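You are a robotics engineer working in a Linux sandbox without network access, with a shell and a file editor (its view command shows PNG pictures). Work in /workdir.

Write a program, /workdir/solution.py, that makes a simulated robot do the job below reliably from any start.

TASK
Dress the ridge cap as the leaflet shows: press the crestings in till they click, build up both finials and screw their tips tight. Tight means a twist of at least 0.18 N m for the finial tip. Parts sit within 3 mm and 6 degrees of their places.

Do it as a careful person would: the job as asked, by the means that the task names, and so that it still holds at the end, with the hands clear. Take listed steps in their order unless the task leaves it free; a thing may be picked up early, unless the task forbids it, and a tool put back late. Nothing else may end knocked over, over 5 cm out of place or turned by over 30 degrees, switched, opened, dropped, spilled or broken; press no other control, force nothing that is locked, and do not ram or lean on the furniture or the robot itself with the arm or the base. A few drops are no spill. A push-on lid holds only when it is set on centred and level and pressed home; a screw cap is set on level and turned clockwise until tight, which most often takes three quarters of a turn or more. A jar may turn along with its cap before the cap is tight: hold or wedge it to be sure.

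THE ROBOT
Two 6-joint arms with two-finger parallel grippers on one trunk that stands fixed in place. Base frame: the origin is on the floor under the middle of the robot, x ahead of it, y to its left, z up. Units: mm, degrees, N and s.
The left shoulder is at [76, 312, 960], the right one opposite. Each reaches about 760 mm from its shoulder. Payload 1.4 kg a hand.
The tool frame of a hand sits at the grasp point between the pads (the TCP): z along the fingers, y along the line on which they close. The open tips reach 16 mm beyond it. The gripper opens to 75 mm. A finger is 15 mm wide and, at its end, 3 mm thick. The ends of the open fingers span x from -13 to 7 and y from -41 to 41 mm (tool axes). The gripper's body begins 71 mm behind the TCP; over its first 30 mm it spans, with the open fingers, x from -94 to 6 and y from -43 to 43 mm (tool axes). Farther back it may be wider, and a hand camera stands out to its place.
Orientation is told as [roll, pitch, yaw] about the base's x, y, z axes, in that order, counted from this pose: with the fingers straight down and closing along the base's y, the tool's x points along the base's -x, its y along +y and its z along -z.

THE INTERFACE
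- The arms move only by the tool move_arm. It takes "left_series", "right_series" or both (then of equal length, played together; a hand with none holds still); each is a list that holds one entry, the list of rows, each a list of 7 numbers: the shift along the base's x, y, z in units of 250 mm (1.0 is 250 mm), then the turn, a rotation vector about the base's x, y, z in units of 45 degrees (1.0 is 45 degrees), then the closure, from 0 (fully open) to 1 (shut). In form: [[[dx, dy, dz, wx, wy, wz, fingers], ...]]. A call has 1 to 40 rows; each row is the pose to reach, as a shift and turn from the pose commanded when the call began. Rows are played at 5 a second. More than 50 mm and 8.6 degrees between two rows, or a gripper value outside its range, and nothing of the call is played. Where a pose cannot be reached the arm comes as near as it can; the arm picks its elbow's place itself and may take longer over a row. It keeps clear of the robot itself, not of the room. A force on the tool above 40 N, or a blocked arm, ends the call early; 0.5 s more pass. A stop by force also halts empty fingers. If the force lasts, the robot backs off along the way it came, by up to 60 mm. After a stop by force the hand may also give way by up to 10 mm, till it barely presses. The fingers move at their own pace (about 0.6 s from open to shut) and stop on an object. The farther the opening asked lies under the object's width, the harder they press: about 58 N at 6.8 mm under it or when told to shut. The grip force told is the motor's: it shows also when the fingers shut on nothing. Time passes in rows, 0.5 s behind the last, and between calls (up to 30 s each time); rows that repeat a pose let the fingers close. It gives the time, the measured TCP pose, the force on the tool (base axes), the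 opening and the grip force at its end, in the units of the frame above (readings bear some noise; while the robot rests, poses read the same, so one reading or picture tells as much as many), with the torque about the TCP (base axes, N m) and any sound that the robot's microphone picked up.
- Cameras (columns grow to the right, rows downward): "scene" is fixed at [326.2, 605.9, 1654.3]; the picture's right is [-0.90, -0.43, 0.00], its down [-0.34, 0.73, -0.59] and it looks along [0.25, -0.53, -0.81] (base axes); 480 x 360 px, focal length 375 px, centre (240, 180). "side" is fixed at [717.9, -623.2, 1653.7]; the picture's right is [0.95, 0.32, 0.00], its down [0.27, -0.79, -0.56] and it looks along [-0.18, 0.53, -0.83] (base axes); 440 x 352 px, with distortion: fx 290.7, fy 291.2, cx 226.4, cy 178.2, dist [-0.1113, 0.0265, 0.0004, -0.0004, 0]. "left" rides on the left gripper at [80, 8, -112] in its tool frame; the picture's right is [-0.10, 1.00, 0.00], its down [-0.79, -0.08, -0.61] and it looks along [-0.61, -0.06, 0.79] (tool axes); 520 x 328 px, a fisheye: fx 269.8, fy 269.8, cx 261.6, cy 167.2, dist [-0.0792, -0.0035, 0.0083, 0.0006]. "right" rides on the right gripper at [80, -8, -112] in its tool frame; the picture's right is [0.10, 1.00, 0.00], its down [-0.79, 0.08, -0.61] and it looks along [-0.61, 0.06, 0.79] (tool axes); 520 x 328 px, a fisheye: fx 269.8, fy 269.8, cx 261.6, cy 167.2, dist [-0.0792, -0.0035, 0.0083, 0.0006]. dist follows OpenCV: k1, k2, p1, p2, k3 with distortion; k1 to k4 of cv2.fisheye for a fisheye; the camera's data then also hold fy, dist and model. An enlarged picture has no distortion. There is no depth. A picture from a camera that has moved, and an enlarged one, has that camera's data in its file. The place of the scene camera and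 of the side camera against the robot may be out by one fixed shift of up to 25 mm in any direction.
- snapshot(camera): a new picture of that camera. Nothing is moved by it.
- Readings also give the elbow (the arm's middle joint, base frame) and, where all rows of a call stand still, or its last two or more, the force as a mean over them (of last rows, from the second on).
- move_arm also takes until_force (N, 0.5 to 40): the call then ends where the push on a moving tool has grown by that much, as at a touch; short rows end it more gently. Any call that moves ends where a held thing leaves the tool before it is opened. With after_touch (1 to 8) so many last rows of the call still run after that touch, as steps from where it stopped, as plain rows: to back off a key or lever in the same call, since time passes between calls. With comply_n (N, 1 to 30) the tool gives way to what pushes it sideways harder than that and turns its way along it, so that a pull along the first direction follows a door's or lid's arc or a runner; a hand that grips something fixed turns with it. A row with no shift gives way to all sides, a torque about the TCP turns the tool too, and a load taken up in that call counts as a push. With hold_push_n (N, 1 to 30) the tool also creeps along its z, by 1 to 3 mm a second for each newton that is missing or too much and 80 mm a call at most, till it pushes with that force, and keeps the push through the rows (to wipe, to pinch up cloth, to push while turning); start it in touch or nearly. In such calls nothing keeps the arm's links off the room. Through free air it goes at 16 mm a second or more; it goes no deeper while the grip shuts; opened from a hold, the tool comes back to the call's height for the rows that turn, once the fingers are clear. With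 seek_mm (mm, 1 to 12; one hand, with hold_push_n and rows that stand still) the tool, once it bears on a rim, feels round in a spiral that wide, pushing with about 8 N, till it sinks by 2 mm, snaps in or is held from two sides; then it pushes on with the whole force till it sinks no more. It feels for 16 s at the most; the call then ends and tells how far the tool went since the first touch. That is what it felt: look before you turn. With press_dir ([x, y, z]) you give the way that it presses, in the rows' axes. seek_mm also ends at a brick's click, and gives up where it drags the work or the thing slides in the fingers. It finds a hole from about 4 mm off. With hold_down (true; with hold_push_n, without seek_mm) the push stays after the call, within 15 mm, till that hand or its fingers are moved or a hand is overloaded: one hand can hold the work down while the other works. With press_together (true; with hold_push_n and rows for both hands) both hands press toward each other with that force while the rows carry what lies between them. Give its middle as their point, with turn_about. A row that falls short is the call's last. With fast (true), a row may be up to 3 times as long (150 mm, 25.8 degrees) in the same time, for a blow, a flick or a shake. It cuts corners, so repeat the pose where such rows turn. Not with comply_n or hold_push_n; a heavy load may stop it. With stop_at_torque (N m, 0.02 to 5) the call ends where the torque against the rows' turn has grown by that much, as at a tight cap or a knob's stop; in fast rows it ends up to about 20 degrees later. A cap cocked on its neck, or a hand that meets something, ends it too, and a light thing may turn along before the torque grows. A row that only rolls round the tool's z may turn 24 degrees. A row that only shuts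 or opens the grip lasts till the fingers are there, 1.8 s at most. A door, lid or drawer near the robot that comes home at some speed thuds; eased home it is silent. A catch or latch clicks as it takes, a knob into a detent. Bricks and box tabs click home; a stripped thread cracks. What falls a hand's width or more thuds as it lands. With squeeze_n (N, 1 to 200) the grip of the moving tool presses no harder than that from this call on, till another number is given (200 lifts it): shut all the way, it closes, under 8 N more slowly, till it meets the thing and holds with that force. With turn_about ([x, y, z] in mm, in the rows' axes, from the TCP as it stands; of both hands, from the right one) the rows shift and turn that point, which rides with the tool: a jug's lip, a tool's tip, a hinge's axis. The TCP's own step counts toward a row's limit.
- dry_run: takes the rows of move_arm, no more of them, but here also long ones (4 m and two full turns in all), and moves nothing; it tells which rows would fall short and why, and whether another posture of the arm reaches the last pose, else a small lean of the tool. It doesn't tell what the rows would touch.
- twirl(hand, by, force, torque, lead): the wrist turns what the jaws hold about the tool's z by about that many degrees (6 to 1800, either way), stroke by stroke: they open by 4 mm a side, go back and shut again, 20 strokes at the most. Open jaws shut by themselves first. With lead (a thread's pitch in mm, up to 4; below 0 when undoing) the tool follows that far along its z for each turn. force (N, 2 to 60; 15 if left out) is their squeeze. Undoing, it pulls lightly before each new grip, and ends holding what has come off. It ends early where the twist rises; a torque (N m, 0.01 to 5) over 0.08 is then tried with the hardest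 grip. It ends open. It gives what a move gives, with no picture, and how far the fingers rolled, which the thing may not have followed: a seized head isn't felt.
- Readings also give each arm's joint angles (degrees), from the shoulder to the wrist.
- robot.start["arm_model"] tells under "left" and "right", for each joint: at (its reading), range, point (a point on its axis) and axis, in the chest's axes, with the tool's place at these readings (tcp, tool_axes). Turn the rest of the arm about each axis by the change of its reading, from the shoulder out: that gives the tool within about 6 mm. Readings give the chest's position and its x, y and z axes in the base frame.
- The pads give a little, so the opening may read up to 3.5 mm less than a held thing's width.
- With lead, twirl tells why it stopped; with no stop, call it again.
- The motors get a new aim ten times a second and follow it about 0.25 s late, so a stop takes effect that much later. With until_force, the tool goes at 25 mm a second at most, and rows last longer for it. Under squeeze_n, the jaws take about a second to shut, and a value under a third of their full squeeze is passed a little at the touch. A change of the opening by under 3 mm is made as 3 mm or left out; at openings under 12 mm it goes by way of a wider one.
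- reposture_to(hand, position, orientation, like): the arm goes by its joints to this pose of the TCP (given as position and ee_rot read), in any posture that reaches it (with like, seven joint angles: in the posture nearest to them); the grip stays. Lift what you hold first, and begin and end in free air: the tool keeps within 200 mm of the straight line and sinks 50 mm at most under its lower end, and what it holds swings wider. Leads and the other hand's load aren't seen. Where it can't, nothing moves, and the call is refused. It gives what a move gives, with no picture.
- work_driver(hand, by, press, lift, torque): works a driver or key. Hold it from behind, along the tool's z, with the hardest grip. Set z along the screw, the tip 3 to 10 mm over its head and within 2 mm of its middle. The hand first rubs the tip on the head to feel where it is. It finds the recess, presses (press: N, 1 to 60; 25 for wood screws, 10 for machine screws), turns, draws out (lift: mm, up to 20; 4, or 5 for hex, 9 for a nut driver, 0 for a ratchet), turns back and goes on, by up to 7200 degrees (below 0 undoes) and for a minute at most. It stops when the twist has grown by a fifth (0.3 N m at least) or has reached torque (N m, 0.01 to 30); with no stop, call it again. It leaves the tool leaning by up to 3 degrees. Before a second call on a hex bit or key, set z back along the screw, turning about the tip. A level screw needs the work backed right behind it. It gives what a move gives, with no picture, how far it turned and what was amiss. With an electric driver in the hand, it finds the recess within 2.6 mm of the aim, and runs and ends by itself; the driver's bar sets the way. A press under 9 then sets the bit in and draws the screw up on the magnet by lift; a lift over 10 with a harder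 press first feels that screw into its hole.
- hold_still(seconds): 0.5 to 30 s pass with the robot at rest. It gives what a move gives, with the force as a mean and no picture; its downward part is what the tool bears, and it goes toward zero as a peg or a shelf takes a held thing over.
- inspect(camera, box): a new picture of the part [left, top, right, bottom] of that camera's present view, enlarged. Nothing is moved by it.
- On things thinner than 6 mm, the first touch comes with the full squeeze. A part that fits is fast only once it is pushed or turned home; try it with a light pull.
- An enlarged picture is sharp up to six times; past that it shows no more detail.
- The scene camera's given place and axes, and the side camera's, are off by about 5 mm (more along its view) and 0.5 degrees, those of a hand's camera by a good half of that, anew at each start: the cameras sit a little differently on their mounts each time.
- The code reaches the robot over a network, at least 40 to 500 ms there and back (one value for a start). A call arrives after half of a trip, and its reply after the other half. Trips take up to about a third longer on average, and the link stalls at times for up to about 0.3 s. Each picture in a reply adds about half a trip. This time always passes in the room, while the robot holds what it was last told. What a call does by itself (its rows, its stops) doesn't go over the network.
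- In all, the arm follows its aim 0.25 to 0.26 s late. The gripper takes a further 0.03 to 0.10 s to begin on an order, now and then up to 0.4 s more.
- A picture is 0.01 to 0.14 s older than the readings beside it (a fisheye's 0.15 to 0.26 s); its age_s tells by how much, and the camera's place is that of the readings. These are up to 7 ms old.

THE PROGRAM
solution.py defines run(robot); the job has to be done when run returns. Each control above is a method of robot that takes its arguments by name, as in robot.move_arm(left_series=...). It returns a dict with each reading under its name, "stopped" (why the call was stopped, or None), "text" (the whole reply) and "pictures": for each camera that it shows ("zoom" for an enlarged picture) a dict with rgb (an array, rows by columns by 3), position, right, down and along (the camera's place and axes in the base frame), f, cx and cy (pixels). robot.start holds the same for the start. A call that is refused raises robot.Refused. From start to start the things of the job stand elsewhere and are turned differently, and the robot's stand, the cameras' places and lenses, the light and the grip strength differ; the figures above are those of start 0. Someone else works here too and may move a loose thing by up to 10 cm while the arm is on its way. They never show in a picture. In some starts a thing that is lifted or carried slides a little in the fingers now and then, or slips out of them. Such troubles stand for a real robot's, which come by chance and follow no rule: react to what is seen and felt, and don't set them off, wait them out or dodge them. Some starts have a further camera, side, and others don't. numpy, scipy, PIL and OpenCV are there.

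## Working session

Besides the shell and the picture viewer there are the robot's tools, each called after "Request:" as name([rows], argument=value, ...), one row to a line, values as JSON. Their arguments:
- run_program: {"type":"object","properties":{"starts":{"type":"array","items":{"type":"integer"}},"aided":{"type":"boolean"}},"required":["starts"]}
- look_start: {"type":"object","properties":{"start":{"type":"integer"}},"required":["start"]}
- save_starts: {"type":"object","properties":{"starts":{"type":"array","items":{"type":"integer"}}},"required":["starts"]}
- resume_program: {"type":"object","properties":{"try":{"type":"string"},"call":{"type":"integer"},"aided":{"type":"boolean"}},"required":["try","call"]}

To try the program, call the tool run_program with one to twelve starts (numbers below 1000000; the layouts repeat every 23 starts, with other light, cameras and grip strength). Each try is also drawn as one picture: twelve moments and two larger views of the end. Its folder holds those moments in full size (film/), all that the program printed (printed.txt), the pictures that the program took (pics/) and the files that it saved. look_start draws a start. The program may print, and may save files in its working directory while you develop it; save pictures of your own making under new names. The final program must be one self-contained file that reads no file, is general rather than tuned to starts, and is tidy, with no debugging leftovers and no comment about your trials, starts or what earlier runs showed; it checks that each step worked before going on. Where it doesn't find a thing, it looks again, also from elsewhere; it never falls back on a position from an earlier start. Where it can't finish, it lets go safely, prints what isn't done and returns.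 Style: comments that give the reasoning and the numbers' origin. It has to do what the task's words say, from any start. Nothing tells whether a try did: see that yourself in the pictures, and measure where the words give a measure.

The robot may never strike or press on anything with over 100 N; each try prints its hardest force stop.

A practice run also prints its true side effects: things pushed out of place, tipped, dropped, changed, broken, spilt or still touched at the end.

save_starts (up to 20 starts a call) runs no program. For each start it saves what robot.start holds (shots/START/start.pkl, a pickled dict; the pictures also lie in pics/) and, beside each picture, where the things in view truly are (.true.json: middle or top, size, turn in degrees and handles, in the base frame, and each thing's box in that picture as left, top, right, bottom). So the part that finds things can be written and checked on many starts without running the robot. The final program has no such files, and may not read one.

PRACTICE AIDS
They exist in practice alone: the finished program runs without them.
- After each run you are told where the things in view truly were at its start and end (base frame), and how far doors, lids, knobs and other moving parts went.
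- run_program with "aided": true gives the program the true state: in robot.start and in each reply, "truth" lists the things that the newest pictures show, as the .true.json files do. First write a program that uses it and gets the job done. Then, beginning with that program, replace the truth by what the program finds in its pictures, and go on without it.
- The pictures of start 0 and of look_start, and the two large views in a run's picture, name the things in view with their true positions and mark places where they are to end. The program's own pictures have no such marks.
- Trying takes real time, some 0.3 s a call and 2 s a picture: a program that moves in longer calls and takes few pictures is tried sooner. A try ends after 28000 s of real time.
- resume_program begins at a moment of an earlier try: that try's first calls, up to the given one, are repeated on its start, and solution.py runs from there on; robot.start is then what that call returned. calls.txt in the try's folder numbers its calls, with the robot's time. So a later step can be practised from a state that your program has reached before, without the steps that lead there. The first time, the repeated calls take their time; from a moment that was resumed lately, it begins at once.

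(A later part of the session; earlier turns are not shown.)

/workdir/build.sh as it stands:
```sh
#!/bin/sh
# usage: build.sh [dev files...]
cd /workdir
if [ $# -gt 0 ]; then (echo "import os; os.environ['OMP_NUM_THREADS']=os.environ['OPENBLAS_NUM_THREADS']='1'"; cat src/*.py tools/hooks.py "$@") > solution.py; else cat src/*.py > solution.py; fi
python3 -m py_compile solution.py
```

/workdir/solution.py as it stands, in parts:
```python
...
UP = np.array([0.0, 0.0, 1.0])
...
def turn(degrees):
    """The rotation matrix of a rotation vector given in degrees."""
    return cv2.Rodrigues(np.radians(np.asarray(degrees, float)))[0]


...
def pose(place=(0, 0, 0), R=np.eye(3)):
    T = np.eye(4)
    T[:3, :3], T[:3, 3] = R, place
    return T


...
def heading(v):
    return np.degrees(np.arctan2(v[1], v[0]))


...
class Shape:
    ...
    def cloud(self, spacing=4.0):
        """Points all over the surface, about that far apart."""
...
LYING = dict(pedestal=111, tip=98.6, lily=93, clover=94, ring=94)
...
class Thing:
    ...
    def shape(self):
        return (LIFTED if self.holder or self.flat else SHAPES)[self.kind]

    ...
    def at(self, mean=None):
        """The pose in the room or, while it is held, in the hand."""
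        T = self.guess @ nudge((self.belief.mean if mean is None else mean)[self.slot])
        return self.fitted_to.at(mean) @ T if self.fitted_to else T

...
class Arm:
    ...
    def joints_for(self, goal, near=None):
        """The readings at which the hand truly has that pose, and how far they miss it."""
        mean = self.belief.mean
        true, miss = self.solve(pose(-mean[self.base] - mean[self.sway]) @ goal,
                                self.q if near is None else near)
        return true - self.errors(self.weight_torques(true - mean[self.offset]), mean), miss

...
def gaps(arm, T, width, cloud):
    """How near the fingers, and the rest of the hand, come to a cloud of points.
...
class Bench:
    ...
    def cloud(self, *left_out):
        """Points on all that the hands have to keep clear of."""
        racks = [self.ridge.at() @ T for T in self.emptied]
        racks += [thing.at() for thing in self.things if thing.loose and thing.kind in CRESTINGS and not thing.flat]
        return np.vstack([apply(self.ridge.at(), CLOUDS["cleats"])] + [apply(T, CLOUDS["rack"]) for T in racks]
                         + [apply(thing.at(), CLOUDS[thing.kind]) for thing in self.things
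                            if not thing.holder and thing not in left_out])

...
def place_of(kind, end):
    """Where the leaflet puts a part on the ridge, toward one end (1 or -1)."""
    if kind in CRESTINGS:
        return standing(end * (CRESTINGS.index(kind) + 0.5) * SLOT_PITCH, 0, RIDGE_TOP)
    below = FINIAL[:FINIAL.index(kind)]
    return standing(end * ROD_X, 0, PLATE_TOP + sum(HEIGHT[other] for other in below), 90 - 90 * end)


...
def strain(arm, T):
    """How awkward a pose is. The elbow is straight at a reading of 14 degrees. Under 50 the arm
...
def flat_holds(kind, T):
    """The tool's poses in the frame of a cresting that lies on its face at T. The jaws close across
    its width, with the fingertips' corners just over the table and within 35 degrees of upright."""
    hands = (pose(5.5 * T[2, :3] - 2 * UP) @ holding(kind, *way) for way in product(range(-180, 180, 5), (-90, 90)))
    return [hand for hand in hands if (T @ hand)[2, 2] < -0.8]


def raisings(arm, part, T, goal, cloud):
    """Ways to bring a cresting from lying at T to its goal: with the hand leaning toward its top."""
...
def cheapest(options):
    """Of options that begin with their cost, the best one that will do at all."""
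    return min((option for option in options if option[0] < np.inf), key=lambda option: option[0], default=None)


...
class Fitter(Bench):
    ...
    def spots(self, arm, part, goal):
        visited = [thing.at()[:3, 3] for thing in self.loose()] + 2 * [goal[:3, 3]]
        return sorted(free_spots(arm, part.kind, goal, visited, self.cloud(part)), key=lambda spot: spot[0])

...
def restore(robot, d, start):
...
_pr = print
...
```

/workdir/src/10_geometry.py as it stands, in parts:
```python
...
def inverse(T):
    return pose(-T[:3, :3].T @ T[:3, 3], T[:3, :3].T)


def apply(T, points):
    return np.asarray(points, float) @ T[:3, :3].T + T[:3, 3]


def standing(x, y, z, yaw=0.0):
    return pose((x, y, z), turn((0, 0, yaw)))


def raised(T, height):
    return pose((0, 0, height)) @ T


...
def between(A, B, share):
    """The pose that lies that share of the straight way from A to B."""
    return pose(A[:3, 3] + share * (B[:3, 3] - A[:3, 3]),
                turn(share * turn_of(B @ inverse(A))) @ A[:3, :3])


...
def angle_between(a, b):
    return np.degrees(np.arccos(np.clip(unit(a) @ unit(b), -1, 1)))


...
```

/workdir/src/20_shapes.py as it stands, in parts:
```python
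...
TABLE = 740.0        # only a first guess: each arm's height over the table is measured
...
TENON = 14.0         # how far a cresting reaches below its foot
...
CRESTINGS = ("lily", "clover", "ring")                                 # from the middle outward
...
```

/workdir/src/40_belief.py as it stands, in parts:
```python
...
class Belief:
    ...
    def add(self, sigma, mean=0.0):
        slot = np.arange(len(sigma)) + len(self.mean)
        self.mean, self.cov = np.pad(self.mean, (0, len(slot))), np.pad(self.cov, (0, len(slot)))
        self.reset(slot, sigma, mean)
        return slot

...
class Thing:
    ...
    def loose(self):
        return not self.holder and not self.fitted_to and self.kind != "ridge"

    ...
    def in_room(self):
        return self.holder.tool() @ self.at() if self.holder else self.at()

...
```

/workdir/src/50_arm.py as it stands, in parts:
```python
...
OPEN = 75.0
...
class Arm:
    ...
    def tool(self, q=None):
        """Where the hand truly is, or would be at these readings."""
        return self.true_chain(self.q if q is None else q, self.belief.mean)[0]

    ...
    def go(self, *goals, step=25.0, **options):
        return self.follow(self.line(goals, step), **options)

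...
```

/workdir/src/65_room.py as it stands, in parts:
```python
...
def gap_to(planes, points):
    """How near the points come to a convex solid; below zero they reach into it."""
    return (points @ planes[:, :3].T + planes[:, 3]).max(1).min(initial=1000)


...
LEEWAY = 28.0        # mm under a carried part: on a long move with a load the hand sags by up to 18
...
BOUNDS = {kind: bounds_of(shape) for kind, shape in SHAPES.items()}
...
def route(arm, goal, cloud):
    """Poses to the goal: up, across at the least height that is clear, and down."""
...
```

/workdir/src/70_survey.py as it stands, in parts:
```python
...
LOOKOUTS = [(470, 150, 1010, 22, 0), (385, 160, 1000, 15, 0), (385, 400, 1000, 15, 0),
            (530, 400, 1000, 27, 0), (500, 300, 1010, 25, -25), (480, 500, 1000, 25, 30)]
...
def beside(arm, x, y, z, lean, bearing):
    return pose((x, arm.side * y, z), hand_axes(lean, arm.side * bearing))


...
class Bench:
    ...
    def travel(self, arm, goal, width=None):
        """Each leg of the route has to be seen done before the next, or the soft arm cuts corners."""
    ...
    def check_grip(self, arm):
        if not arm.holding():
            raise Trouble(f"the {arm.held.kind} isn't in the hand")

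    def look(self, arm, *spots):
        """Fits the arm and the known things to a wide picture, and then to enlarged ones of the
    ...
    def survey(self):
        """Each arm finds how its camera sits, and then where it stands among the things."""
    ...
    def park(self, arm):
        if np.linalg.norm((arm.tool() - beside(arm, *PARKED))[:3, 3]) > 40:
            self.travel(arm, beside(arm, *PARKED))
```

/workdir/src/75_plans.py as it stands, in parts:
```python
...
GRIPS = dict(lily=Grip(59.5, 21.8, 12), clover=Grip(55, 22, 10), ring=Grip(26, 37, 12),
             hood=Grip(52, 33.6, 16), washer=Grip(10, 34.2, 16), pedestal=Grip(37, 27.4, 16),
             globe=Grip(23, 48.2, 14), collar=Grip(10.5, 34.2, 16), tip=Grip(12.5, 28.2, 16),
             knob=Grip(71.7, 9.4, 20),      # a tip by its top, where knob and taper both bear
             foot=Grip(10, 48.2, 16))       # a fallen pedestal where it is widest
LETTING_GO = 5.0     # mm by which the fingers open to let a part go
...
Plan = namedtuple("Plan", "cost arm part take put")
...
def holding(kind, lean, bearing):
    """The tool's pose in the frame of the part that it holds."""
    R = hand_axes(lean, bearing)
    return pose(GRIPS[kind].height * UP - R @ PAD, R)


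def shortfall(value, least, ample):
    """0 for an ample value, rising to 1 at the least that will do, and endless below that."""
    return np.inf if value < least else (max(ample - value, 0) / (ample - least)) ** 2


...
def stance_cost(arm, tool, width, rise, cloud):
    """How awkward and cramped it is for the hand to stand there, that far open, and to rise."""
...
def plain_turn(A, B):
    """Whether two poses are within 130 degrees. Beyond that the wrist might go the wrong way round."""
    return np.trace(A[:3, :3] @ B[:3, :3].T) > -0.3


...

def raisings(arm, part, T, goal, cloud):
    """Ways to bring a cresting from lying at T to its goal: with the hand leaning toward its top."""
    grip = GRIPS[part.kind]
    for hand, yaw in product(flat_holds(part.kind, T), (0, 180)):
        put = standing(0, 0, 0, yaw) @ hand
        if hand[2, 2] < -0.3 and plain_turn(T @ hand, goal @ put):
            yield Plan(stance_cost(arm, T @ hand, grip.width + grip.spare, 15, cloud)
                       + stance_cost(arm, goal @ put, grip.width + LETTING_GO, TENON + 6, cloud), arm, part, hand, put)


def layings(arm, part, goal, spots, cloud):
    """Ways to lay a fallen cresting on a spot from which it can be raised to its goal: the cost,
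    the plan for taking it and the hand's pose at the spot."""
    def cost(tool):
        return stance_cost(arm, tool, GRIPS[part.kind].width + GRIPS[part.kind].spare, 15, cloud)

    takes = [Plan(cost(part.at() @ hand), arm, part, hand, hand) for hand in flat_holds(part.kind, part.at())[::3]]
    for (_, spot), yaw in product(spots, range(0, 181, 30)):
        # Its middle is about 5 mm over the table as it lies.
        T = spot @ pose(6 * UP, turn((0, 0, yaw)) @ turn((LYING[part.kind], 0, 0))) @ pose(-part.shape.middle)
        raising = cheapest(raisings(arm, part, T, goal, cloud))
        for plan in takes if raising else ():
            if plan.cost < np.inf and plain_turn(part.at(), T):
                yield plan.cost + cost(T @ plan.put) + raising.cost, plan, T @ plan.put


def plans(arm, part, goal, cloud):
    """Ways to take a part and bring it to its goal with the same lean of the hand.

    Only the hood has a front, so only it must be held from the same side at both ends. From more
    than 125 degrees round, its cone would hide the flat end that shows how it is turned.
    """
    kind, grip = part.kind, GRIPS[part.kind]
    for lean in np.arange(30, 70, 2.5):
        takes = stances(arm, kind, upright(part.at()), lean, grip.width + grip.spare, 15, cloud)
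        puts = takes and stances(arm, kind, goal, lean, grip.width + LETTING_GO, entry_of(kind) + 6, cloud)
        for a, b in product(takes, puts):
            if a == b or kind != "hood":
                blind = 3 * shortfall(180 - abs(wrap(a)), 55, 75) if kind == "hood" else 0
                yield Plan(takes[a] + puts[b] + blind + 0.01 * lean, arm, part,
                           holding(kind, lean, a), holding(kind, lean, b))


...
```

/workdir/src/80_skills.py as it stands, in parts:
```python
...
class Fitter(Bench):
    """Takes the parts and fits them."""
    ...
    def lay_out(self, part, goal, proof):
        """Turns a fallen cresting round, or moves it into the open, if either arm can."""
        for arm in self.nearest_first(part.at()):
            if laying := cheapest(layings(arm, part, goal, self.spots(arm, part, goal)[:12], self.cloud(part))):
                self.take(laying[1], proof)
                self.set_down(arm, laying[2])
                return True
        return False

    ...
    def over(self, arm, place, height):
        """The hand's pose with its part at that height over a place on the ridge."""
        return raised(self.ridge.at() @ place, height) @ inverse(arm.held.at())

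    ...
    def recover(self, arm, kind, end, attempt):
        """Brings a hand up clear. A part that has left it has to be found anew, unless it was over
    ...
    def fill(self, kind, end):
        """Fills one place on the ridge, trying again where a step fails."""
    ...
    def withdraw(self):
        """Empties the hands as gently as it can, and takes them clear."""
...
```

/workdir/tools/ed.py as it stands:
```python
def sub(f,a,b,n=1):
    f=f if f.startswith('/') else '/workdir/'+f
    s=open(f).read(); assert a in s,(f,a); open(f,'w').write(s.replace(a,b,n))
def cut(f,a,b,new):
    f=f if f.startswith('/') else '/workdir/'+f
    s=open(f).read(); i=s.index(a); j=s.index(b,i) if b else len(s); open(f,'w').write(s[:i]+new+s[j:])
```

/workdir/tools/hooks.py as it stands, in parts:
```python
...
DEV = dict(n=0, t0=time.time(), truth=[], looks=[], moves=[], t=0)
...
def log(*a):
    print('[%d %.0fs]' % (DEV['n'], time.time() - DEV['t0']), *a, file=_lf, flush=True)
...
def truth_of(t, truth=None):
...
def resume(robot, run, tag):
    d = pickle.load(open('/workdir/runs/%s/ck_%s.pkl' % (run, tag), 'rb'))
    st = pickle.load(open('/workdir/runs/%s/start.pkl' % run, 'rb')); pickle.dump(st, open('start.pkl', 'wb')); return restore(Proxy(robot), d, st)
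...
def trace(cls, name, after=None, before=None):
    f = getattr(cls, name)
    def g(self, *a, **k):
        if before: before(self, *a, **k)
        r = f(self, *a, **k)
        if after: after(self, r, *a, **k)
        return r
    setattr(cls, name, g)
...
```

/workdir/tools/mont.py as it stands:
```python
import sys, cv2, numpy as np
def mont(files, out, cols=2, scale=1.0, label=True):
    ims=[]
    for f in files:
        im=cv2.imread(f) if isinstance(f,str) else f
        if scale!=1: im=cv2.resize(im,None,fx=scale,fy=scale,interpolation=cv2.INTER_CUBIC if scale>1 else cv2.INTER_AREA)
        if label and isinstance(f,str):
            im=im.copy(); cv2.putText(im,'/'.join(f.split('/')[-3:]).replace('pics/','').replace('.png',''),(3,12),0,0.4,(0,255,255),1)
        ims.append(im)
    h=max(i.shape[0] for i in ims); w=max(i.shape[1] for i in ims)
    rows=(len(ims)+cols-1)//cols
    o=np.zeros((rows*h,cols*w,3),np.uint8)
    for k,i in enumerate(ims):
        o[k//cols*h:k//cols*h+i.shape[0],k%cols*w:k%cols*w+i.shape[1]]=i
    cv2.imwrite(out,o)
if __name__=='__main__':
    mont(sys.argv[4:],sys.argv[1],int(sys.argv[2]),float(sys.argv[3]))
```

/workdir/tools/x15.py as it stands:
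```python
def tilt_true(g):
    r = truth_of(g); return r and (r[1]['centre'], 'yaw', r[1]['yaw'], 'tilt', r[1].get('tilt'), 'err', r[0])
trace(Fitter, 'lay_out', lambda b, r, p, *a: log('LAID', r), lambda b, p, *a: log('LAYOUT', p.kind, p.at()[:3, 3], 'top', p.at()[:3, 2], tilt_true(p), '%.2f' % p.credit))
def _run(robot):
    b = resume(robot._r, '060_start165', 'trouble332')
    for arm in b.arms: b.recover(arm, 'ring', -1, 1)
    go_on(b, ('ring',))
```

Request:
resume_program(try="060_start165", call=332, aided=true)

```text
start 165: the program ran to its end; ended at 589 s after 60 calls; force stops 0; side effects: none; picture: runs/064_start165/film.png
truly, at the start (base frame, mm): end hood middle [792.0, 262.0, 767.0], turned 76.0 degrees; weather washer middle [474.0, 231.0, 744.0], turned 71.0 degrees; finial pedestal middle [576.0, 282.0, 758.0], turned 81.0 degrees; finial globe middle [639.0, 364.0, 762.0], turned 103.0 degrees; finial collar middle [459.0, 306.0, 746.0], turned 58.0 degrees; end hood middle [811.0, -459.0, 767.0], turned -58.0 degrees; weather washer middle [555.0, -495.0, 744.0], turned -68.0 degrees; finial pedestal middle [460.0, -403.0, 758.0], turned -82.0 degrees; finial globe middle [635.0, -377.0, 762.0], turned -66.0 degrees; finial collar middle [509.0, -331.0, 746.0], turned -54.0 degrees; lily cresting middle [479.0, 89.0, 793.0], turned -70.0 degrees; clover cresting middle [504.0, 22.0, 783.0], turned -70.0 degrees; ring cresting middle [455.0, 157.0, 774.0], turned -70.0 degrees; finial tip middle [560.0, 399.0, 779.0], turned -99.0 degrees; lily cresting middle [504.0, -229.0, 793.0], turned -80.0 degrees; clover cresting middle [478.0, -87.0, 783.0], turned -80.0 degrees
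truly, at the end (base frame, mm): end hood middle [792.0, 262.0, 767.0], turned 76.0 degrees; weather washer middle [474.0, 231.0, 744.0], turned 71.0 degrees; finial pedestal middle [576.0, 282.0, 758.0], turned 81.0 degrees; finial globe middle [639.0, 364.0, 762.0], turned 103.0 degrees; finial collar middle [459.0, 306.0, 746.0], turned 58.0 degrees; end hood middle [811.0, -459.0, 767.0], turned -58.0 degrees; weather washer middle [555.0, -495.0, 744.0], turned -68.0 degrees; finial pedestal middle [460.0, -403.0, 758.0], turned -82.0 degrees; finial globe middle [635.0, -377.0, 762.0], turned -66.0 degrees; finial collar middle [509.0, -331.0, 746.0], turned -54.0 degrees; lily cresting middle [670.0, -25.0, 825.0], turned -90.0 degrees; clover cresting middle [670.0, 25.0, 816.0], turned -90.0 degrees; ring cresting middle [669.0, 75.0, 806.0], turned -89.0 degrees; finial tip middle [560.0, 399.0, 779.0], turned -99.0 degrees; lily cresting middle [670.0, -75.0, 825.0], turned -90.0 degrees; clover cresting middle [670.0, -125.0, 816.0], turned -90.0 degrees
Trying again: the ring can't be reached.
Trying again: the ring can't be reached.
Trying again: the ring can't be reached.
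Trying again: the ring can't be reached.
Trying again: the ring can't be reached.
```

```bash
cd /workdir && W=190 ./E 064 "ident|LAY|LAID|PLAN|TAKEN|Error|TROUBLE" 14; ls runs/064_start165/*.jpg | head -12
```

```text
== runs/064_start165
[340 237s] ident None [ 513. -140. 765.]
[341 239s] ident None [ 822. -352. 765.]
[342 241s] ident None [410. 122. 765.]
[347 247s] ident ('ring', array([ 448., -168., 750.]), '0.77') [ 431. -171. 765.]
[348 249s] ident None [ 397. -310. 765.]
[349 251s] ident None [ 397. -408. 765.]
[350 253s] ident None [404. 127. 765.]
[351 255s] ident None [405. 241. 765.]
[353 257s] LAYOUT ring [ 448.33 -168.44 749.66] top [-0.92 -0.37 -0.09] ([669, 75, 806], 'yaw', -89, 'tilt', 0, 'err', array([-233.93, -248.75, -57.7 ])) 0.77
[353 270s] LAID False
[353 270s] TROUBLE Trying again: the ring can't be reached.
[353 270s] LAYOUT ring [ 448.33 -168.44 749.66] top [-0.92 -0.37 -0.09] ([669, 75, 806], 'yaw', -89, 'tilt', 0, 'err', array([-233.93, -248.75, -57.7 ])) 0.77
[353 282s] LAID False
[353 282s] TROUBLE Trying again: the ring can't be reached.
runs/064_start165/o0339.jpg
runs/064_start165/o0346.jpg
runs/064_start165/o0347.jpg
runs/064_start165/o0357.jpg
runs/064_start165/o0358.jpg
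runs/064_start165/o0359.jpg
runs/064_start165/o0361.jpg
runs/064_start165/o0368.jpg
runs/064_start165/o0369.jpg
runs/064_start165/o0370.jpg
runs/064_start165/o0371.jpg
runs/064_start165/o0377.jpg
```

```bash
cd /workdir && ls runs/064_start165/ck* && cat > /tmp/off1.py <<'EOF'
import sys, os, pickle
os.chdir('/tmp'); sys.path.insert(0,'/workdir')
exec(open('/workdir/solution.py').read())
class R:
    start=None
    class Refused(Exception): pass
def load(run, tag):
    d = pickle.load(open('/workdir/runs/%s/ck_%s.pkl' % (run, tag), 'rb')); st = pickle.load(open('/workdir/runs/%s/start.pkl' % run, 'rb'))
    return restore(R(), d, st)
EOF
cat > /tmp/t1.py <<'EOF'
exec(open('/tmp/off1.py').read())
b = load('064_start165','trouble353')
part = [t for t in b.things if t.flat][0]; goal = b.ridge.at() @ place_of('ring', -1); arm = b.arms[1]; cloud = b.cloud(part)
for hand in flat_holds('ring', part.at()):
    T = part.at() @ hand
    _pr('lean %.0f'%np.degrees(-np.arcsin(T[2,0])), 'hd %.0f'%(heading(T[:3,1])-90), 'strain %.2f'%strain(arm,T), np.round(gaps(arm,T,49,cloud),1), arm.joints_for(T,arm.zero)[0].round())
sp = b.spots(arm, part, goal)[:12]
for c, spot in sp:
    r=[]
    for yaw in range(0,181,30):
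        T = spot @ pose(6 * UP, turn((0, 0, yaw)) @ turn((LYING[part.kind], 0, 0))) @ pose(-part.shape.middle)
        x = cheapest(raisings(arm, part, T, goal, cloud)); r.append(x and round(x.cost,1))
    _pr(spot[:2,3].round(), r)
_pr(arm.limits)
EOF
python3 /tmp/t1.py
```

```text
runs/064_start165/ck_trouble332.pkl
runs/064_start165/ck_trouble353.pkl
runs/064_start165/ck_trouble373.pkl
runs/064_start165/ck_trouble392.pkl
lean -35 hd 22 strain inf [ 0.5 20.3] [20. 87. 21. 85. 92. -3.]
lean -30 hd 22 strain inf [ 3.2 27.2] [20. 86. 22. 87. 92. -4.]
lean -25 hd 22 strain inf [ 6.3 34. ] [20. 87. 20. 90. 92. -4.]
lean -20 hd 22 strain 1.40 [ 9.6 41.2] [20. 74. 43. 84. 92. -4.]
lean -15 hd 22 strain 0.05 [12.3 48.8] [20. 66. 57. 73. 91. -4.]
lean -10 hd 22 strain 0.00 [13.4 57.5] [20. 60. 68. 63. 91. -4.]
lean -5 hd 22 strain 0.00 [15.6 63.9] [20. 55. 77. 55. 91. -4.]
lean 0 hd 22 strain 0.00 [17.5 73.7] [20. 50. 85. 46. 91. -4.]
lean 5 hd 22 strain 0.00 [20.1 76.2] [20. 45. 93. 38. 90. -5.]
lean 10 hd 22 strain 0.00 [23.4 78.8] [ 19.  41. 100.  29.  90.  -5.]
lean 15 hd 22 strain 0.00 [25.3 81.3] [ 19.  38. 107.  21.  90.  -5.]
lean 20 hd 22 strain 0.00 [27.  79.5] [ 19.  35. 114.  12.  89.  -5.]
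lean 25 hd 22 strain 0.00 [28.3 69.1] [ 19.  32. 120.   4.  89.  -5.]
lean 30 hd 22 strain 0.00 [28.9 58. ] [ 19.  30. 126.  -5.  88.  -5.]
lean 35 hd 22 strain 0.00 [29.8 46.5] [ 19.  29. 131. -15.  88.  -5.]
lean -35 hd -158 strain inf [24.2 91.1] [ 14.  38. 151. -43.  86. 117.]
lean -30 hd -158 strain inf [24.7 88.9] [ 15.  34. 148. -31.  86. 117.]
lean -25 hd -158 strain inf [26.6 86.4] [ 15.  31. 145. -19.  87. 117.]
lean -20 hd -158 strain inf [28.1 83.9] [ 15.  29. 140.  -8.  88. 117.]
lean -15 hd -158 strain inf [30.1 81.3] [ 16.  28. 136.   2.  89. 117.]
lean -10 hd -158 strain inf [31.5 78.8] [ 16.  29. 130.  12.  89. 117.]
lean -5 hd -158 strain inf [31.4 76.2] [ 16.  30. 125.  21.  90. 117.]
lean -0 hd -158 strain inf [31.1 73.7] [ 17.  32. 119.  30.  91. 117.]
lean 5 hd -158 strain inf [30.3 67.9] [ 17.  35. 112.  39.  91. 117.]
lean 10 hd -158 strain inf [28.8 62.3] [ 17.  38. 106.  47.  92. 117.]
lean 15 hd -158 strain inf [27.8 57.2] [ 17.  42.  99.  56.  92. 117.]
lean 20 hd -158 strain inf [26.8 52.6] [ 18.  46.  91.  64.  92. 117.]
lean 25 hd -158 strain inf [25.5 48.6] [ 18.  50.  83.  73.  93. 117.]
lean 30 hd -158 strain inf [23.8 44.5] [ 18.  55.  75.  81.  93. 117.]
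lean 35 hd -158 strain inf [21.9 40.8] [ 18.  61.  65.  90.  93. 117.]
[ 750. -300.] [None, None, None, None, None, None, None]
[ 747. -360.] [None, None, None, None, None, None, None]
[549. -72.] [None, None, None, None, None, None, None]
[ 553. -585.] [None, None, None, None, None, None, None]
[ 685. -592.] [None, None, None, None, None, None, None]
[ 631. -566.] [None, None, None, None, None, None, None]
[ 658. -579.] [None, None, None, None, None, None, None]
[ 579. -600.] [None, None, None, None, None, None, None]
[ 605. -615.] [None, None, None, None, None, None, None]
[ 604. -554.] [None, None, None, None, None, None, None]
[ 631. -630.] [None, None, None, None, None, None, None]
[ 502. -610.] [None, None, None, None, None, None, None]
[[-148.  -88.    2.  -88.    2. -118.]
 [ 173.  118.  175.   88.  178.  118.]]
```

```bash
cd /workdir && cat > /tmp/t1.py <<'EOF'
exec(open('/tmp/off1.py').read())
b = load('064_start165','trouble353')
part = [t for t in b.things if t.flat][0]; goal = b.ridge.at() @ place_of('ring', -1); arm = b.arms[1]; cloud = b.cloud(part)
bare = b.cloud(part, *b.loose())
for lean in range(55,85,5): _pr(lean, [round(min(stance_cost(arm, goal @ holding('ring', lean, s), 42, 20, c) for s in (90,-90)),1) for c in (bare, cloud)])
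far = np.array([[0,0,0.]])
for r in (340,380,420,460,500,540,580):
    row=[]
    for yaw in range(0,181,15):
        spot = standing(76+r,-312,740,0)
        T = spot @ pose(6 * UP, turn((0, 0, yaw+90)) @ turn((94, 0, 0))) @ pose(-part.shape.middle)
        ok = [(np.degrees(np.arccos(-h[2,2])), strain(arm, T@h)) for h in flat_holds('ring', T) if h[2,0] < 0]
        ok = [o for o in ok if o[1] < 2]
        row.append('%3.0f'%min(o[0] for o in ok) if ok else '  -')
    _pr(r, ' '.join(row))
EOF
python3 /tmp/t1.py
```

```text
55 [np.float64(0.7), np.float64(0.7)]
60 [np.float64(0.7), np.float64(0.7)]
65 [np.float64(0.6), np.float64(0.6)]
70 [np.float64(1.0), np.float64(1.0)]
75 [np.float64(2.2), np.float64(2.2)]
80 [inf, inf]
340  75  70  70  65  60  60  60  60  60   -   -   -   -
380  80  80  75  70  65  60  60  60  60   -   -   -   -
420  90  90  85  80  75  60  60  60  60   -   -   -   -
460 100 100  95  95  90  80  60  60  60   -   -   -   -
500 105 105 105 105 105 105  85  60  60   -   -   -   -
540 115 115 120 120 125   -   -   -  60   -   -   -   -
580 125 125 130   -   -   -   -   -   -   -   -   -   -
```

```bash
cd /workdir && PYTHONPATH=tools python3 - <<'EOF'
from ed import *
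f='src/75_plans.py'
cut(f,'def raisings(arm','def plans(arm, part, goal, cloud):','''def raisings(arm, part, T, goal, cloud):
    """Ways to bring a cresting from lying at T to its goal. The hand leans toward its top, so as
    to lean by less than 78 degrees at the goal, where the camera would meet the table."""
    grip = GRIPS[part.kind]
    for hand in flat_holds(part.kind, T):
        cost = stance_cost(arm, T @ hand, grip.width + grip.spare, 15, cloud) if hand[2, 2] < -0.2 else np.inf
        for put in (hand, standing(0, 0, 0, 180) @ hand) if cost < np.inf else ():
            yield Plan(cost + stance_cost(arm, goal @ put, grip.width + LETTING_GO, TENON + 6, cloud),
                       arm, part, hand, put)


def layings(arm, part, goal, spots, cloud):
    """Ways to lay a fallen cresting on a spot from which it can be raised to its goal: the cost,
    the plan for taking it and the hand's pose at the spot.

    The wrist leans best to the side, so the top is turned about square to the arm.
    """
    def cost(tool):
        return stance_cost(arm, tool, GRIPS[part.kind].width + GRIPS[part.kind].spare, 15, cloud)

    takes = [Plan(cost(part.at() @ hand), arm, part, hand, hand) for hand in flat_holds(part.kind, part.at())[::3]]
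    for spot, yaw in product(spots, (-25, -5, 15, 165, 185, 205)):
        R = turn((0, 0, heading(spot - arm.points[0]) + yaw)) @ turn((LYING[part.kind], 0, 0))
        # Half way up, its middle plane lies about 5 mm over the table.
        T = pose((*spot[:2], TABLE + 6), R) @ pose(-part.shape.middle)
        if plain_turn(part.at(), T) and (raising := cheapest(raisings(arm, part, T, goal, cloud))):
            cramped = shortfall(gap_to(BOUNDS[part.kind], apply(inverse(T), cloud)), 3, 20)
            for plan in takes:
                yield plan.cost + cost(T @ plan.put) + cramped + raising.cost, plan, T @ plan.put


''')
f='src/80_skills.py'
sub(f,'''            if laying := cheapest(layings(arm, part, goal, self.spots(arm, part, goal)[:12], self.cloud(part))):
''','''            spots = [part.spot()[0]] + [T[:3, 3] for _, T in self.spots(arm, part, pose(arm.points[0]))[:12]]
            if laying := cheapest(layings(arm, part, goal, spots, self.cloud(part))):
''')
EOF
./build.sh tools/x15.py; cat > /tmp/t1.py <<'EOF'
exec(open('/tmp/off1.py').read())
b = load('064_start165','trouble353')
part = [t for t in b.things if t.flat][0]; goal = b.ridge.at() @ place_of('ring', -1); arm = b.arms[1]; cloud = b.cloud(part)
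spots = [part.spot()[0]] + [T[:3, 3] for _, T in b.spots(arm, part, pose(arm.points[0]))[:12]]
_pr([tuple(s[:2].round()) for s in np.array(spots).astype(int).tolist()] if 0 else np.array(spots)[:,:2].round().tolist())
t0=time.time(); L = sorted(layings(arm, part, goal, spots, cloud), key=lambda o:o[0]); _pr(time.time()-t0, len(L))
seen=set()
for c,p,T in L:
    P = T @ inverse(p.put); k=(tuple(P[:2,3].round()))
    if k not in seen and c<np.inf: seen.add(k); _pr('%.1f'%c, k, 'top %.0f'%heading(P[:3,2]), 'lean %.0f'%angle_between(T[:3,2],-UP))
EOF
python3 /tmp/t1.py
```

```text
[[435.0, -174.0], [451.0, -628.0], [478.0, -593.0], [502.0, -610.0], [453.0, -575.0], [502.0, -555.0], [527.0, -627.0], [553.0, -585.0], [476.0, -540.0], [527.0, -570.0], [579.0, -600.0], [549.0, -72.0], [605.0, -615.0]]
11.261537790298462 280
0.6 (np.float64(465.0), np.float64(-568.0)) top -150 lean 9
0.6 (np.float64(487.0), np.float64(-532.0)) top -145 lean 9
0.6 (np.float64(451.0), np.float64(-590.0)) top 80 lean 9
0.6 (np.float64(463.0), np.float64(-622.0)) top -155 lean 24
0.6 (np.float64(490.0), np.float64(-585.0)) top -150 lean 24
0.6 (np.float64(513.0), np.float64(-547.0)) top -145 lean 24
0.6 (np.float64(447.0), np.float64(-642.0)) top 75 lean 24
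0.6 (np.float64(475.0), np.float64(-607.0)) top 80 lean 24
0.7 (np.float64(462.0), np.float64(-564.0)) top -130 lean 9
0.7 (np.float64(484.0), np.float64(-528.0)) top -125 lean 9
0.8 (np.float64(441.0), np.float64(-187.0)) top 114 lean 6
0.9 (np.float64(437.0), np.float64(-160.0)) top -96 lean 6
0.9 (np.float64(432.0), np.float64(-160.0)) top -76 lean 6
1.0 (np.float64(436.0), np.float64(-188.0)) top 94 lean 6
1.0 (np.float64(445.0), np.float64(-184.0)) top 134 lean 6
2.1 (np.float64(515.0), np.float64(-603.0)) top -150 lean 24
2.1 (np.float64(539.0), np.float64(-562.0)) top -145 lean 24
2.2 (np.float64(500.0), np.float64(-624.0)) top 80 lean 24
2.7 (np.float64(549.0), np.float64(-58.0)) top -90 lean 24
4.0 (np.float64(461.0), np.float64(-618.0)) top -135 lean 24
4.0 (np.float64(526.0), np.float64(-584.0)) top 85 lean 24
4.1 (np.float64(487.0), np.float64(-582.0)) top -130 lean 24
4.3 (np.float64(510.0), np.float64(-543.0)) top -125 lean 24
4.4 (np.float64(560.0), np.float64(-81.0)) top 140 lean 24
```

```bash
cd /workdir && PYTHONPATH=tools python3 - <<'EOF'
from ed import *
f='src/75_plans.py'
sub(f,'''            cramped = shortfall(gap_to(BOUNDS[part.kind], apply(inverse(T), cloud)), 3, 20)
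            for plan in takes:
                yield plan.cost + cost(T @ plan.put) + cramped + raising.cost, plan, T @ plan.put
''','''            more = (raising.cost + np.linalg.norm((T - part.at())[:3, 3]) / 400
                    + shortfall(gap_to(BOUNDS[part.kind], apply(inverse(T), cloud)), 3, 20))
            for plan in takes:
                yield plan.cost + cost(T @ plan.put) + more, plan, T @ plan.put
''')
EOF
./build.sh tools/x15.py
```

```text
(no output)
```

Request:
resume_program(try="060_start165", call=332, aided=true)

```text
start 165: the program ran to its end; ended at 1188 s after 479 calls; force stops 0; side effects: ridge ring1 on the floor; picture: runs/065_start165/film.png
truly, at the start (base frame, mm): end hood middle [792.0, 262.0, 767.0], turned 76.0 degrees; weather washer middle [474.0, 231.0, 744.0], turned 71.0 degrees; finial pedestal middle [576.0, 282.0, 758.0], turned 81.0 degrees; finial globe middle [639.0, 364.0, 762.0], turned 103.0 degrees; finial collar middle [459.0, 306.0, 746.0], turned 58.0 degrees; end hood middle [811.0, -459.0, 767.0], turned -58.0 degrees; weather washer middle [555.0, -495.0, 744.0], turned -68.0 degrees; finial pedestal middle [460.0, -403.0, 758.0], turned -82.0 degrees; finial globe middle [635.0, -377.0, 762.0], turned -66.0 degrees; finial collar middle [509.0, -331.0, 746.0], turned -54.0 degrees; lily cresting middle [479.0, 89.0, 793.0], turned -70.0 degrees; clover cresting middle [504.0, 22.0, 783.0], turned -70.0 degrees; ring cresting middle [455.0, 157.0, 774.0], turned -70.0 degrees; finial tip middle [560.0, 399.0, 779.0], turned -99.0 degrees; lily cresting middle [504.0, -229.0, 793.0], turned -80.0 degrees; clover cresting middle [478.0, -87.0, 783.0], turned -80.0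 degrees
truly, at the end (base frame, mm): end hood middle [792.0, 262.0, 767.0], turned 76.0 degrees; weather washer middle [474.0, 231.0, 744.0], turned 71.0 degrees; finial pedestal middle [576.0, 282.0, 758.0], turned 81.0 degrees; finial globe middle [639.0, 364.0, 762.0], turned 103.0 degrees; finial collar middle [459.0, 306.0, 746.0], turned 58.0 degrees; end hood middle [811.0, -459.0, 767.0], turned -58.0 degrees; weather washer middle [555.0, -495.0, 744.0], turned -68.0 degrees; finial pedestal middle [460.0, -403.0, 758.0], turned -82.0 degrees; finial globe middle [635.0, -377.0, 762.0], turned -66.0 degrees; finial collar middle [509.0, -331.0, 746.0], turned -54.0 degrees; lily cresting middle [670.0, -25.0, 825.0], turned -90.0 degrees; clover cresting middle [670.0, 25.0, 816.0], turned -90.0 degrees; ring cresting middle [669.0, 75.0, 806.0], turned -89.0 degrees; finial tip middle [560.0, 399.0, 779.0], turned -99.0 degrees; lily cresting middle [670.0, -75.0, 825.0], turned -90.0 degrees; clover cresting middle [670.0, -125.0, 816.0], turned -90.0 degrees
Trying again: no ring is to be seen.
Trying again: no ring is to be seen.
Trying again: no ring is to be seen.
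Trying again: no ring is to be seen.
Trying again: no ring is to be seen.
```

```bash
cd /workdir && W=190 ./E 065 "ident \(|LAY|LAID|PLAN|TAKEN|Error|TROUBLE|INHAND|SETDOWN|LINED|ENTER|PRESS|FITTED|EXTRA" 34
```

```text
== runs/065_start165
[336 5s] EXTRA {'heard': 'thud'}
[390 72s] ident ('clover', array([ 832., -364., 760.]), '0.53') [ 851. -334. 765.]
[408 92s] TROUBLE Trying again: no ring is to be seen.
[483 185s] TROUBLE Trying again: no ring is to be seen.
[574 312s] TROUBLE Trying again: no ring is to be seen.
[646 398s] TROUBLE Trying again: no ring is to be seen.
[737 524s] TROUBLE Trying again: no ring is to be seen.
```

```bash
cd /workdir && sed -n 328,340p runs/065_start165/calls.txt; sed -n 328,340p runs/064_start165/calls.txt; ls runs/065_start165/film; head -8 runs/065_start165/log.txt | cut -c1-200; grep -n "^\[39[0-9]" runs/065_start165/log.txt | cut -c1-220 | head; python3 tools/mont.py v/m.png 3 0.8 runs/065_start165/film/00* runs/065_start165/film/01* runs/065_start165/o0390.jpg
```

```text
328 421.0 s move_arm
329 422.2 s move_arm
330 423.4 s move_arm
331 424.7 s move_arm
332 426.9 s move_arm
333 427.9 s reposture_to
334 429.1 s move_arm
335 430.2 s move_arm
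336 432.6 s move_arm
337 433.8 s move_arm
338 435.0 s move_arm
339 435.2 s snapshot
340 436.1 s inspect
328 421.0 s move_arm
329 422.2 s move_arm
330 423.4 s move_arm
331 424.7 s move_arm
332 426.6 s move_arm
333 427.5 s reposture_to
334 428.7 s move_arm
335 430.2 s move_arm
336 432.9 s move_arm
337 434.1 s move_arm
338 435.3 s move_arm
339 435.6 s snapshot
340 436.5 s inspect
00_425s.png
01_474s.png
02_528s.png
03_557s.png
04_619s.png
05_691s.png
06_766s.png
07_851s.png
08_945s.png
09_996s.png
10_1107s.png
11_1188s.png
[332 1s] CHECKPOINT trouble332 332
[333 2s] MOVED lily cresting [670. -25. 825.] yaw -90.0 tilt 0
[333 2s] MOVED clover cresting [670.  25. 816.] yaw -90.0 tilt 0
[333 2s] MOVED lily cresting [670. -75. 825.] yaw -90.0 tilt 0
[333 2s] MOVED clover cresting [ 670. -125.  816.] yaw -90.0 tilt 0
[333 2s]   sync right True
[336 5s] EXTRA {'heard': 'thud'}
[339 7s]   fit r [339] d [ 0.12  0.34 -0.32] [-0.09 -0.02 -0.13] ridge:0.78/260 pedestal:0.79/33 globe:0.92/19 lily:0.59/62 tip:0.94/23 clover:0.65/71 clover:0.73/83 hood:0.89/38 washer:0.88/23 ring:0
31:[390 72s]   fit r [390] d [0.22 1.04 0.03] [-0.01  0.01  0.09] clover:0.53/196
32:[390 72s]   ident ('clover', array([ 832., -364.,  760.]), '0.53') [ 851. -334.  765.]
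33:[391 75s]   ident None [ 849. -331.  765.]
34:[395 79s]   fit r [395] d [1.1  0.81 0.16] [ 0.23 -0.18 -0.04] ridge:0.88/114 globe:0.85/35 tip:0.91/13 washer:0.87/37 hood:0.88/54
35:[396 80s]   ident None [ 854. -360.  765.]
```

View /workdir/v/m.png

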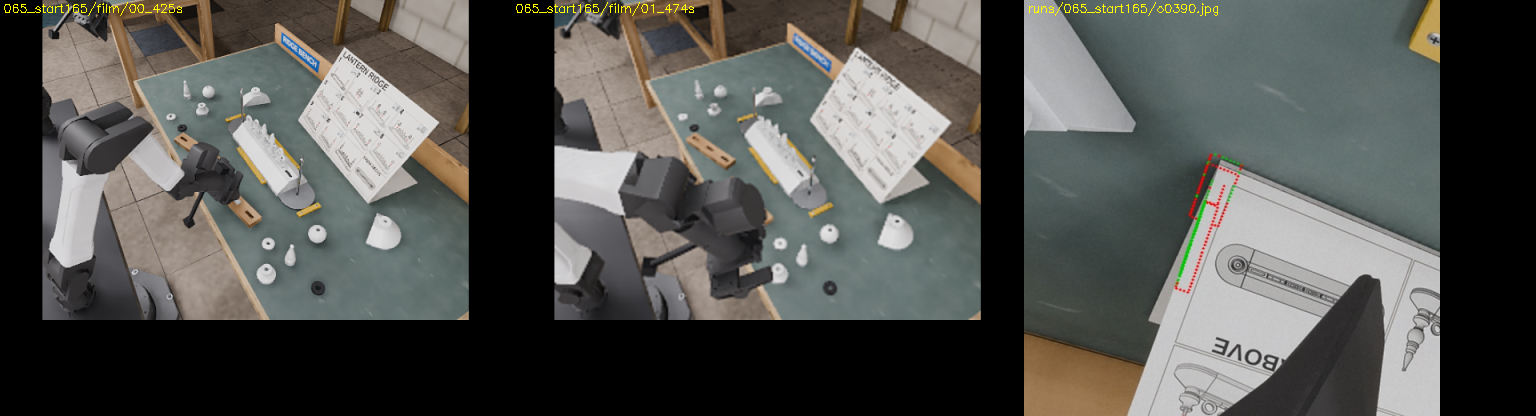

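```bash
cd /workdir && cat > tools/x16.py <<'EOF'
def _run(robot):
    b = resume(robot._r, '060_start165', 'trouble332'); arm = b.arms[1]
    def shot(tag):
        r = arm.robot.snapshot(camera='right'); cv2.imwrite('s_%s.png' % tag, r['pictures']['right']['rgb'][..., ::-1]); log(tag, arm.tool()[:3, 3], arm.width, [(d['name'], d['centre'], d.get('tilt')) for d in r['truth'] if 'ring' in d['name']])
    shot('a')
    b.recover(arm, 'ring', -1, 1); shot('b')
    arm.go(raised(arm.tool(), 40)); shot('c')
    b.travel(arm, beside(arm, *LOOKOUTS[1]), OPEN); shot('d')
EOF
./build.sh tools/x16.py
```

```text
(no output)
```

Request:
resume_program(try="060_start165", call=332, aided=true)

```text
start 165: the program ran to its end; ended at 437 s after 10 calls; force stops 0; side effects: none; picture: runs/066_start165/film.png
truly, at the start (base frame, mm): end hood middle [792.0, 262.0, 767.0], turned 76.0 degrees; weather washer middle [474.0, 231.0, 744.0], turned 71.0 degrees; finial pedestal middle [576.0, 282.0, 758.0], turned 81.0 degrees; finial globe middle [639.0, 364.0, 762.0], turned 103.0 degrees; finial collar middle [459.0, 306.0, 746.0], turned 58.0 degrees; end hood middle [811.0, -459.0, 767.0], turned -58.0 degrees; weather washer middle [555.0, -495.0, 744.0], turned -68.0 degrees; finial pedestal middle [460.0, -403.0, 758.0], turned -82.0 degrees; finial globe middle [635.0, -377.0, 762.0], turned -66.0 degrees; finial collar middle [509.0, -331.0, 746.0], turned -54.0 degrees; lily cresting middle [479.0, 89.0, 793.0], turned -70.0 degrees; clover cresting middle [504.0, 22.0, 783.0], turned -70.0 degrees; ring cresting middle [455.0, 157.0, 774.0], turned -70.0 degrees; finial tip middle [560.0, 399.0, 779.0], turned -99.0 degrees; lily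 cresting middle [504.0, -229.0, 793.0], turned -80.0 degrees; clover cresting middle [478.0, -87.0, 783.0], turned -80.0 degrees
truly, at the end (base frame, mm): end hood middle [792.0, 262.0, 767.0], turned 76.0 degrees; weather washer middle [474.0, 231.0, 744.0], turned 71.0 degrees; finial pedestal middle [576.0, 282.0, 758.0], turned 81.0 degrees; finial globe middle [639.0, 364.0, 762.0], turned 103.0 degrees; finial collar middle [459.0, 306.0, 746.0], turned 58.0 degrees; end hood middle [811.0, -459.0, 767.0], turned -58.0 degrees; weather washer middle [555.0, -495.0, 744.0], turned -68.0 degrees; finial pedestal middle [460.0, -403.0, 758.0], turned -82.0 degrees; finial globe middle [635.0, -377.0, 762.0], turned -66.0 degrees; finial collar middle [509.0, -331.0, 746.0], turned -54.0 degrees; lily cresting middle [670.0, -25.0, 825.0], turned -90.0 degrees; clover cresting middle [670.0, 25.0, 816.0], turned -90.0 degrees; ring cresting middle [669.0, 75.0, 806.0], turned -89.0 degrees; finial tip middle [560.0, 399.0, 779.0], turned -99.0 degrees; lily cresting middle [670.0, -75.0, 825.0], turned -90.0 degrees; clover cresting middle [670.0, -125.0, 816.0], turned -90.0 degrees
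```

```bash
cd /workdir && grep -v MOVED runs/066_start165/log.txt | cut -c1-200; python3 tools/mont.py v/m.png 2 1.0 runs/066_start165/s_*.png
```

```text
[333 2s] a [ 489.1  -164.19  834.31] 0.0 [('ring cresting', [669.0, 75.0, 806.0], 0)]
[334 2s]   sync right True
[337 5s] b [ 489.98 -164.11  839.87] 42.0 [('ring cresting', [669.0, 75.0, 806.0], 0)]
[339 6s] c [ 492.51 -163.    888.1 ] 42.0 [('ring cresting', [669.0, 75.0, 806.0], 0)]
[342 8s] d [ 385.63 -160.01  998.11] 74.9 [('ring cresting', [669.0, 75.0, 806.0], 0)]
```

View /workdir/v/m.png

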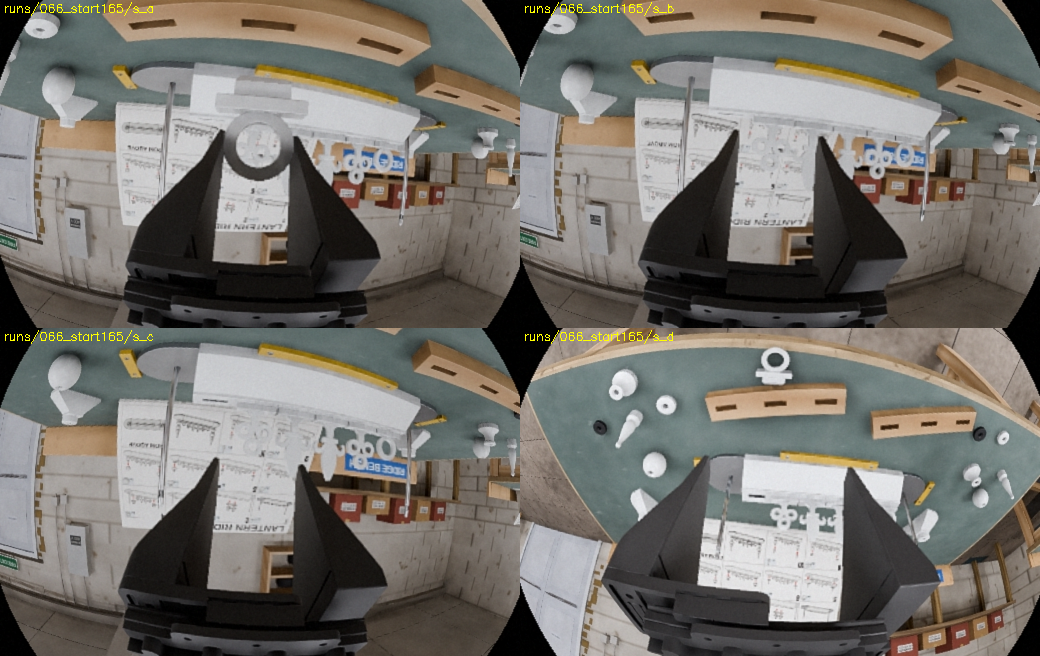

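```bash
cd /workdir && cat > tools/x17.py <<'EOF'
def tilt_true(g):
    r = truth_of(g); return r and np.linalg.norm(r[0]) < 40 and (r[1]['centre'], 'yaw', r[1]['yaw'], 'tilt', r[1].get('tilt'), 'err', r[0])
trace(Fitter, 'lay_out', lambda b, r, p, *a: log('LAID', r), lambda b, p, *a: log('LAYOUT', p.kind, p.at()[:3, 3], 'top', p.at()[:3, 2], tilt_true(p), '%.2f' % p.credit))
_en = Fitter.enter; DONE = set()
def enter(self, arm, place):
    key = (arm.held.kind, place[0, 3] > 0)
    if key not in DONE:
        DONE.add(key); share = RND.choice([0, 0, 0.3, 0.6, 0.85])
        goal = self.over(arm, place, TENON + LEEWAY); A, B, _ = route(arm, goal, self.cloud())
        if share: arm.go(A); arm.go(between(A, B, share))
        log('DROPPED', arm.name, key, share, arm.held.in_room()[:3, 3]); arm.grip(arm.width + 8); arm.grip(0)
        self.check_grip(arm)
    _en(self, arm, place)
Fitter.enter = enter
ATTEMPTS = 4
def _run(robot):
    global RND; RND = np.random.default_rng(int(abs(robot.start['left_position'][0]) * 10))
    b = Fitter(robot); b.survey()
    for kind in CRESTINGS:
        for end in (1, -1):
            try: b.fill(kind, end)
            except b.mishaps as e:
                log('GAVEUP', kind, end, e, [(d['centre'], d.get('tilt')) for d in DEV['truth'] if kind in d['name'].replace('cresting', '')]); b.withdraw()
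                for arm in b.arms:
                    b.travel(arm, beside(arm, *LOOKOUTS[0]), OPEN); cv2.imwrite('lost_%s_%s.png' % (kind, arm.name), b.look(arm).wide.rgb[..., ::-1]); b.park(arm)
                break
EOF
./build.sh tools/x17.py
```

```text
(no output)
```

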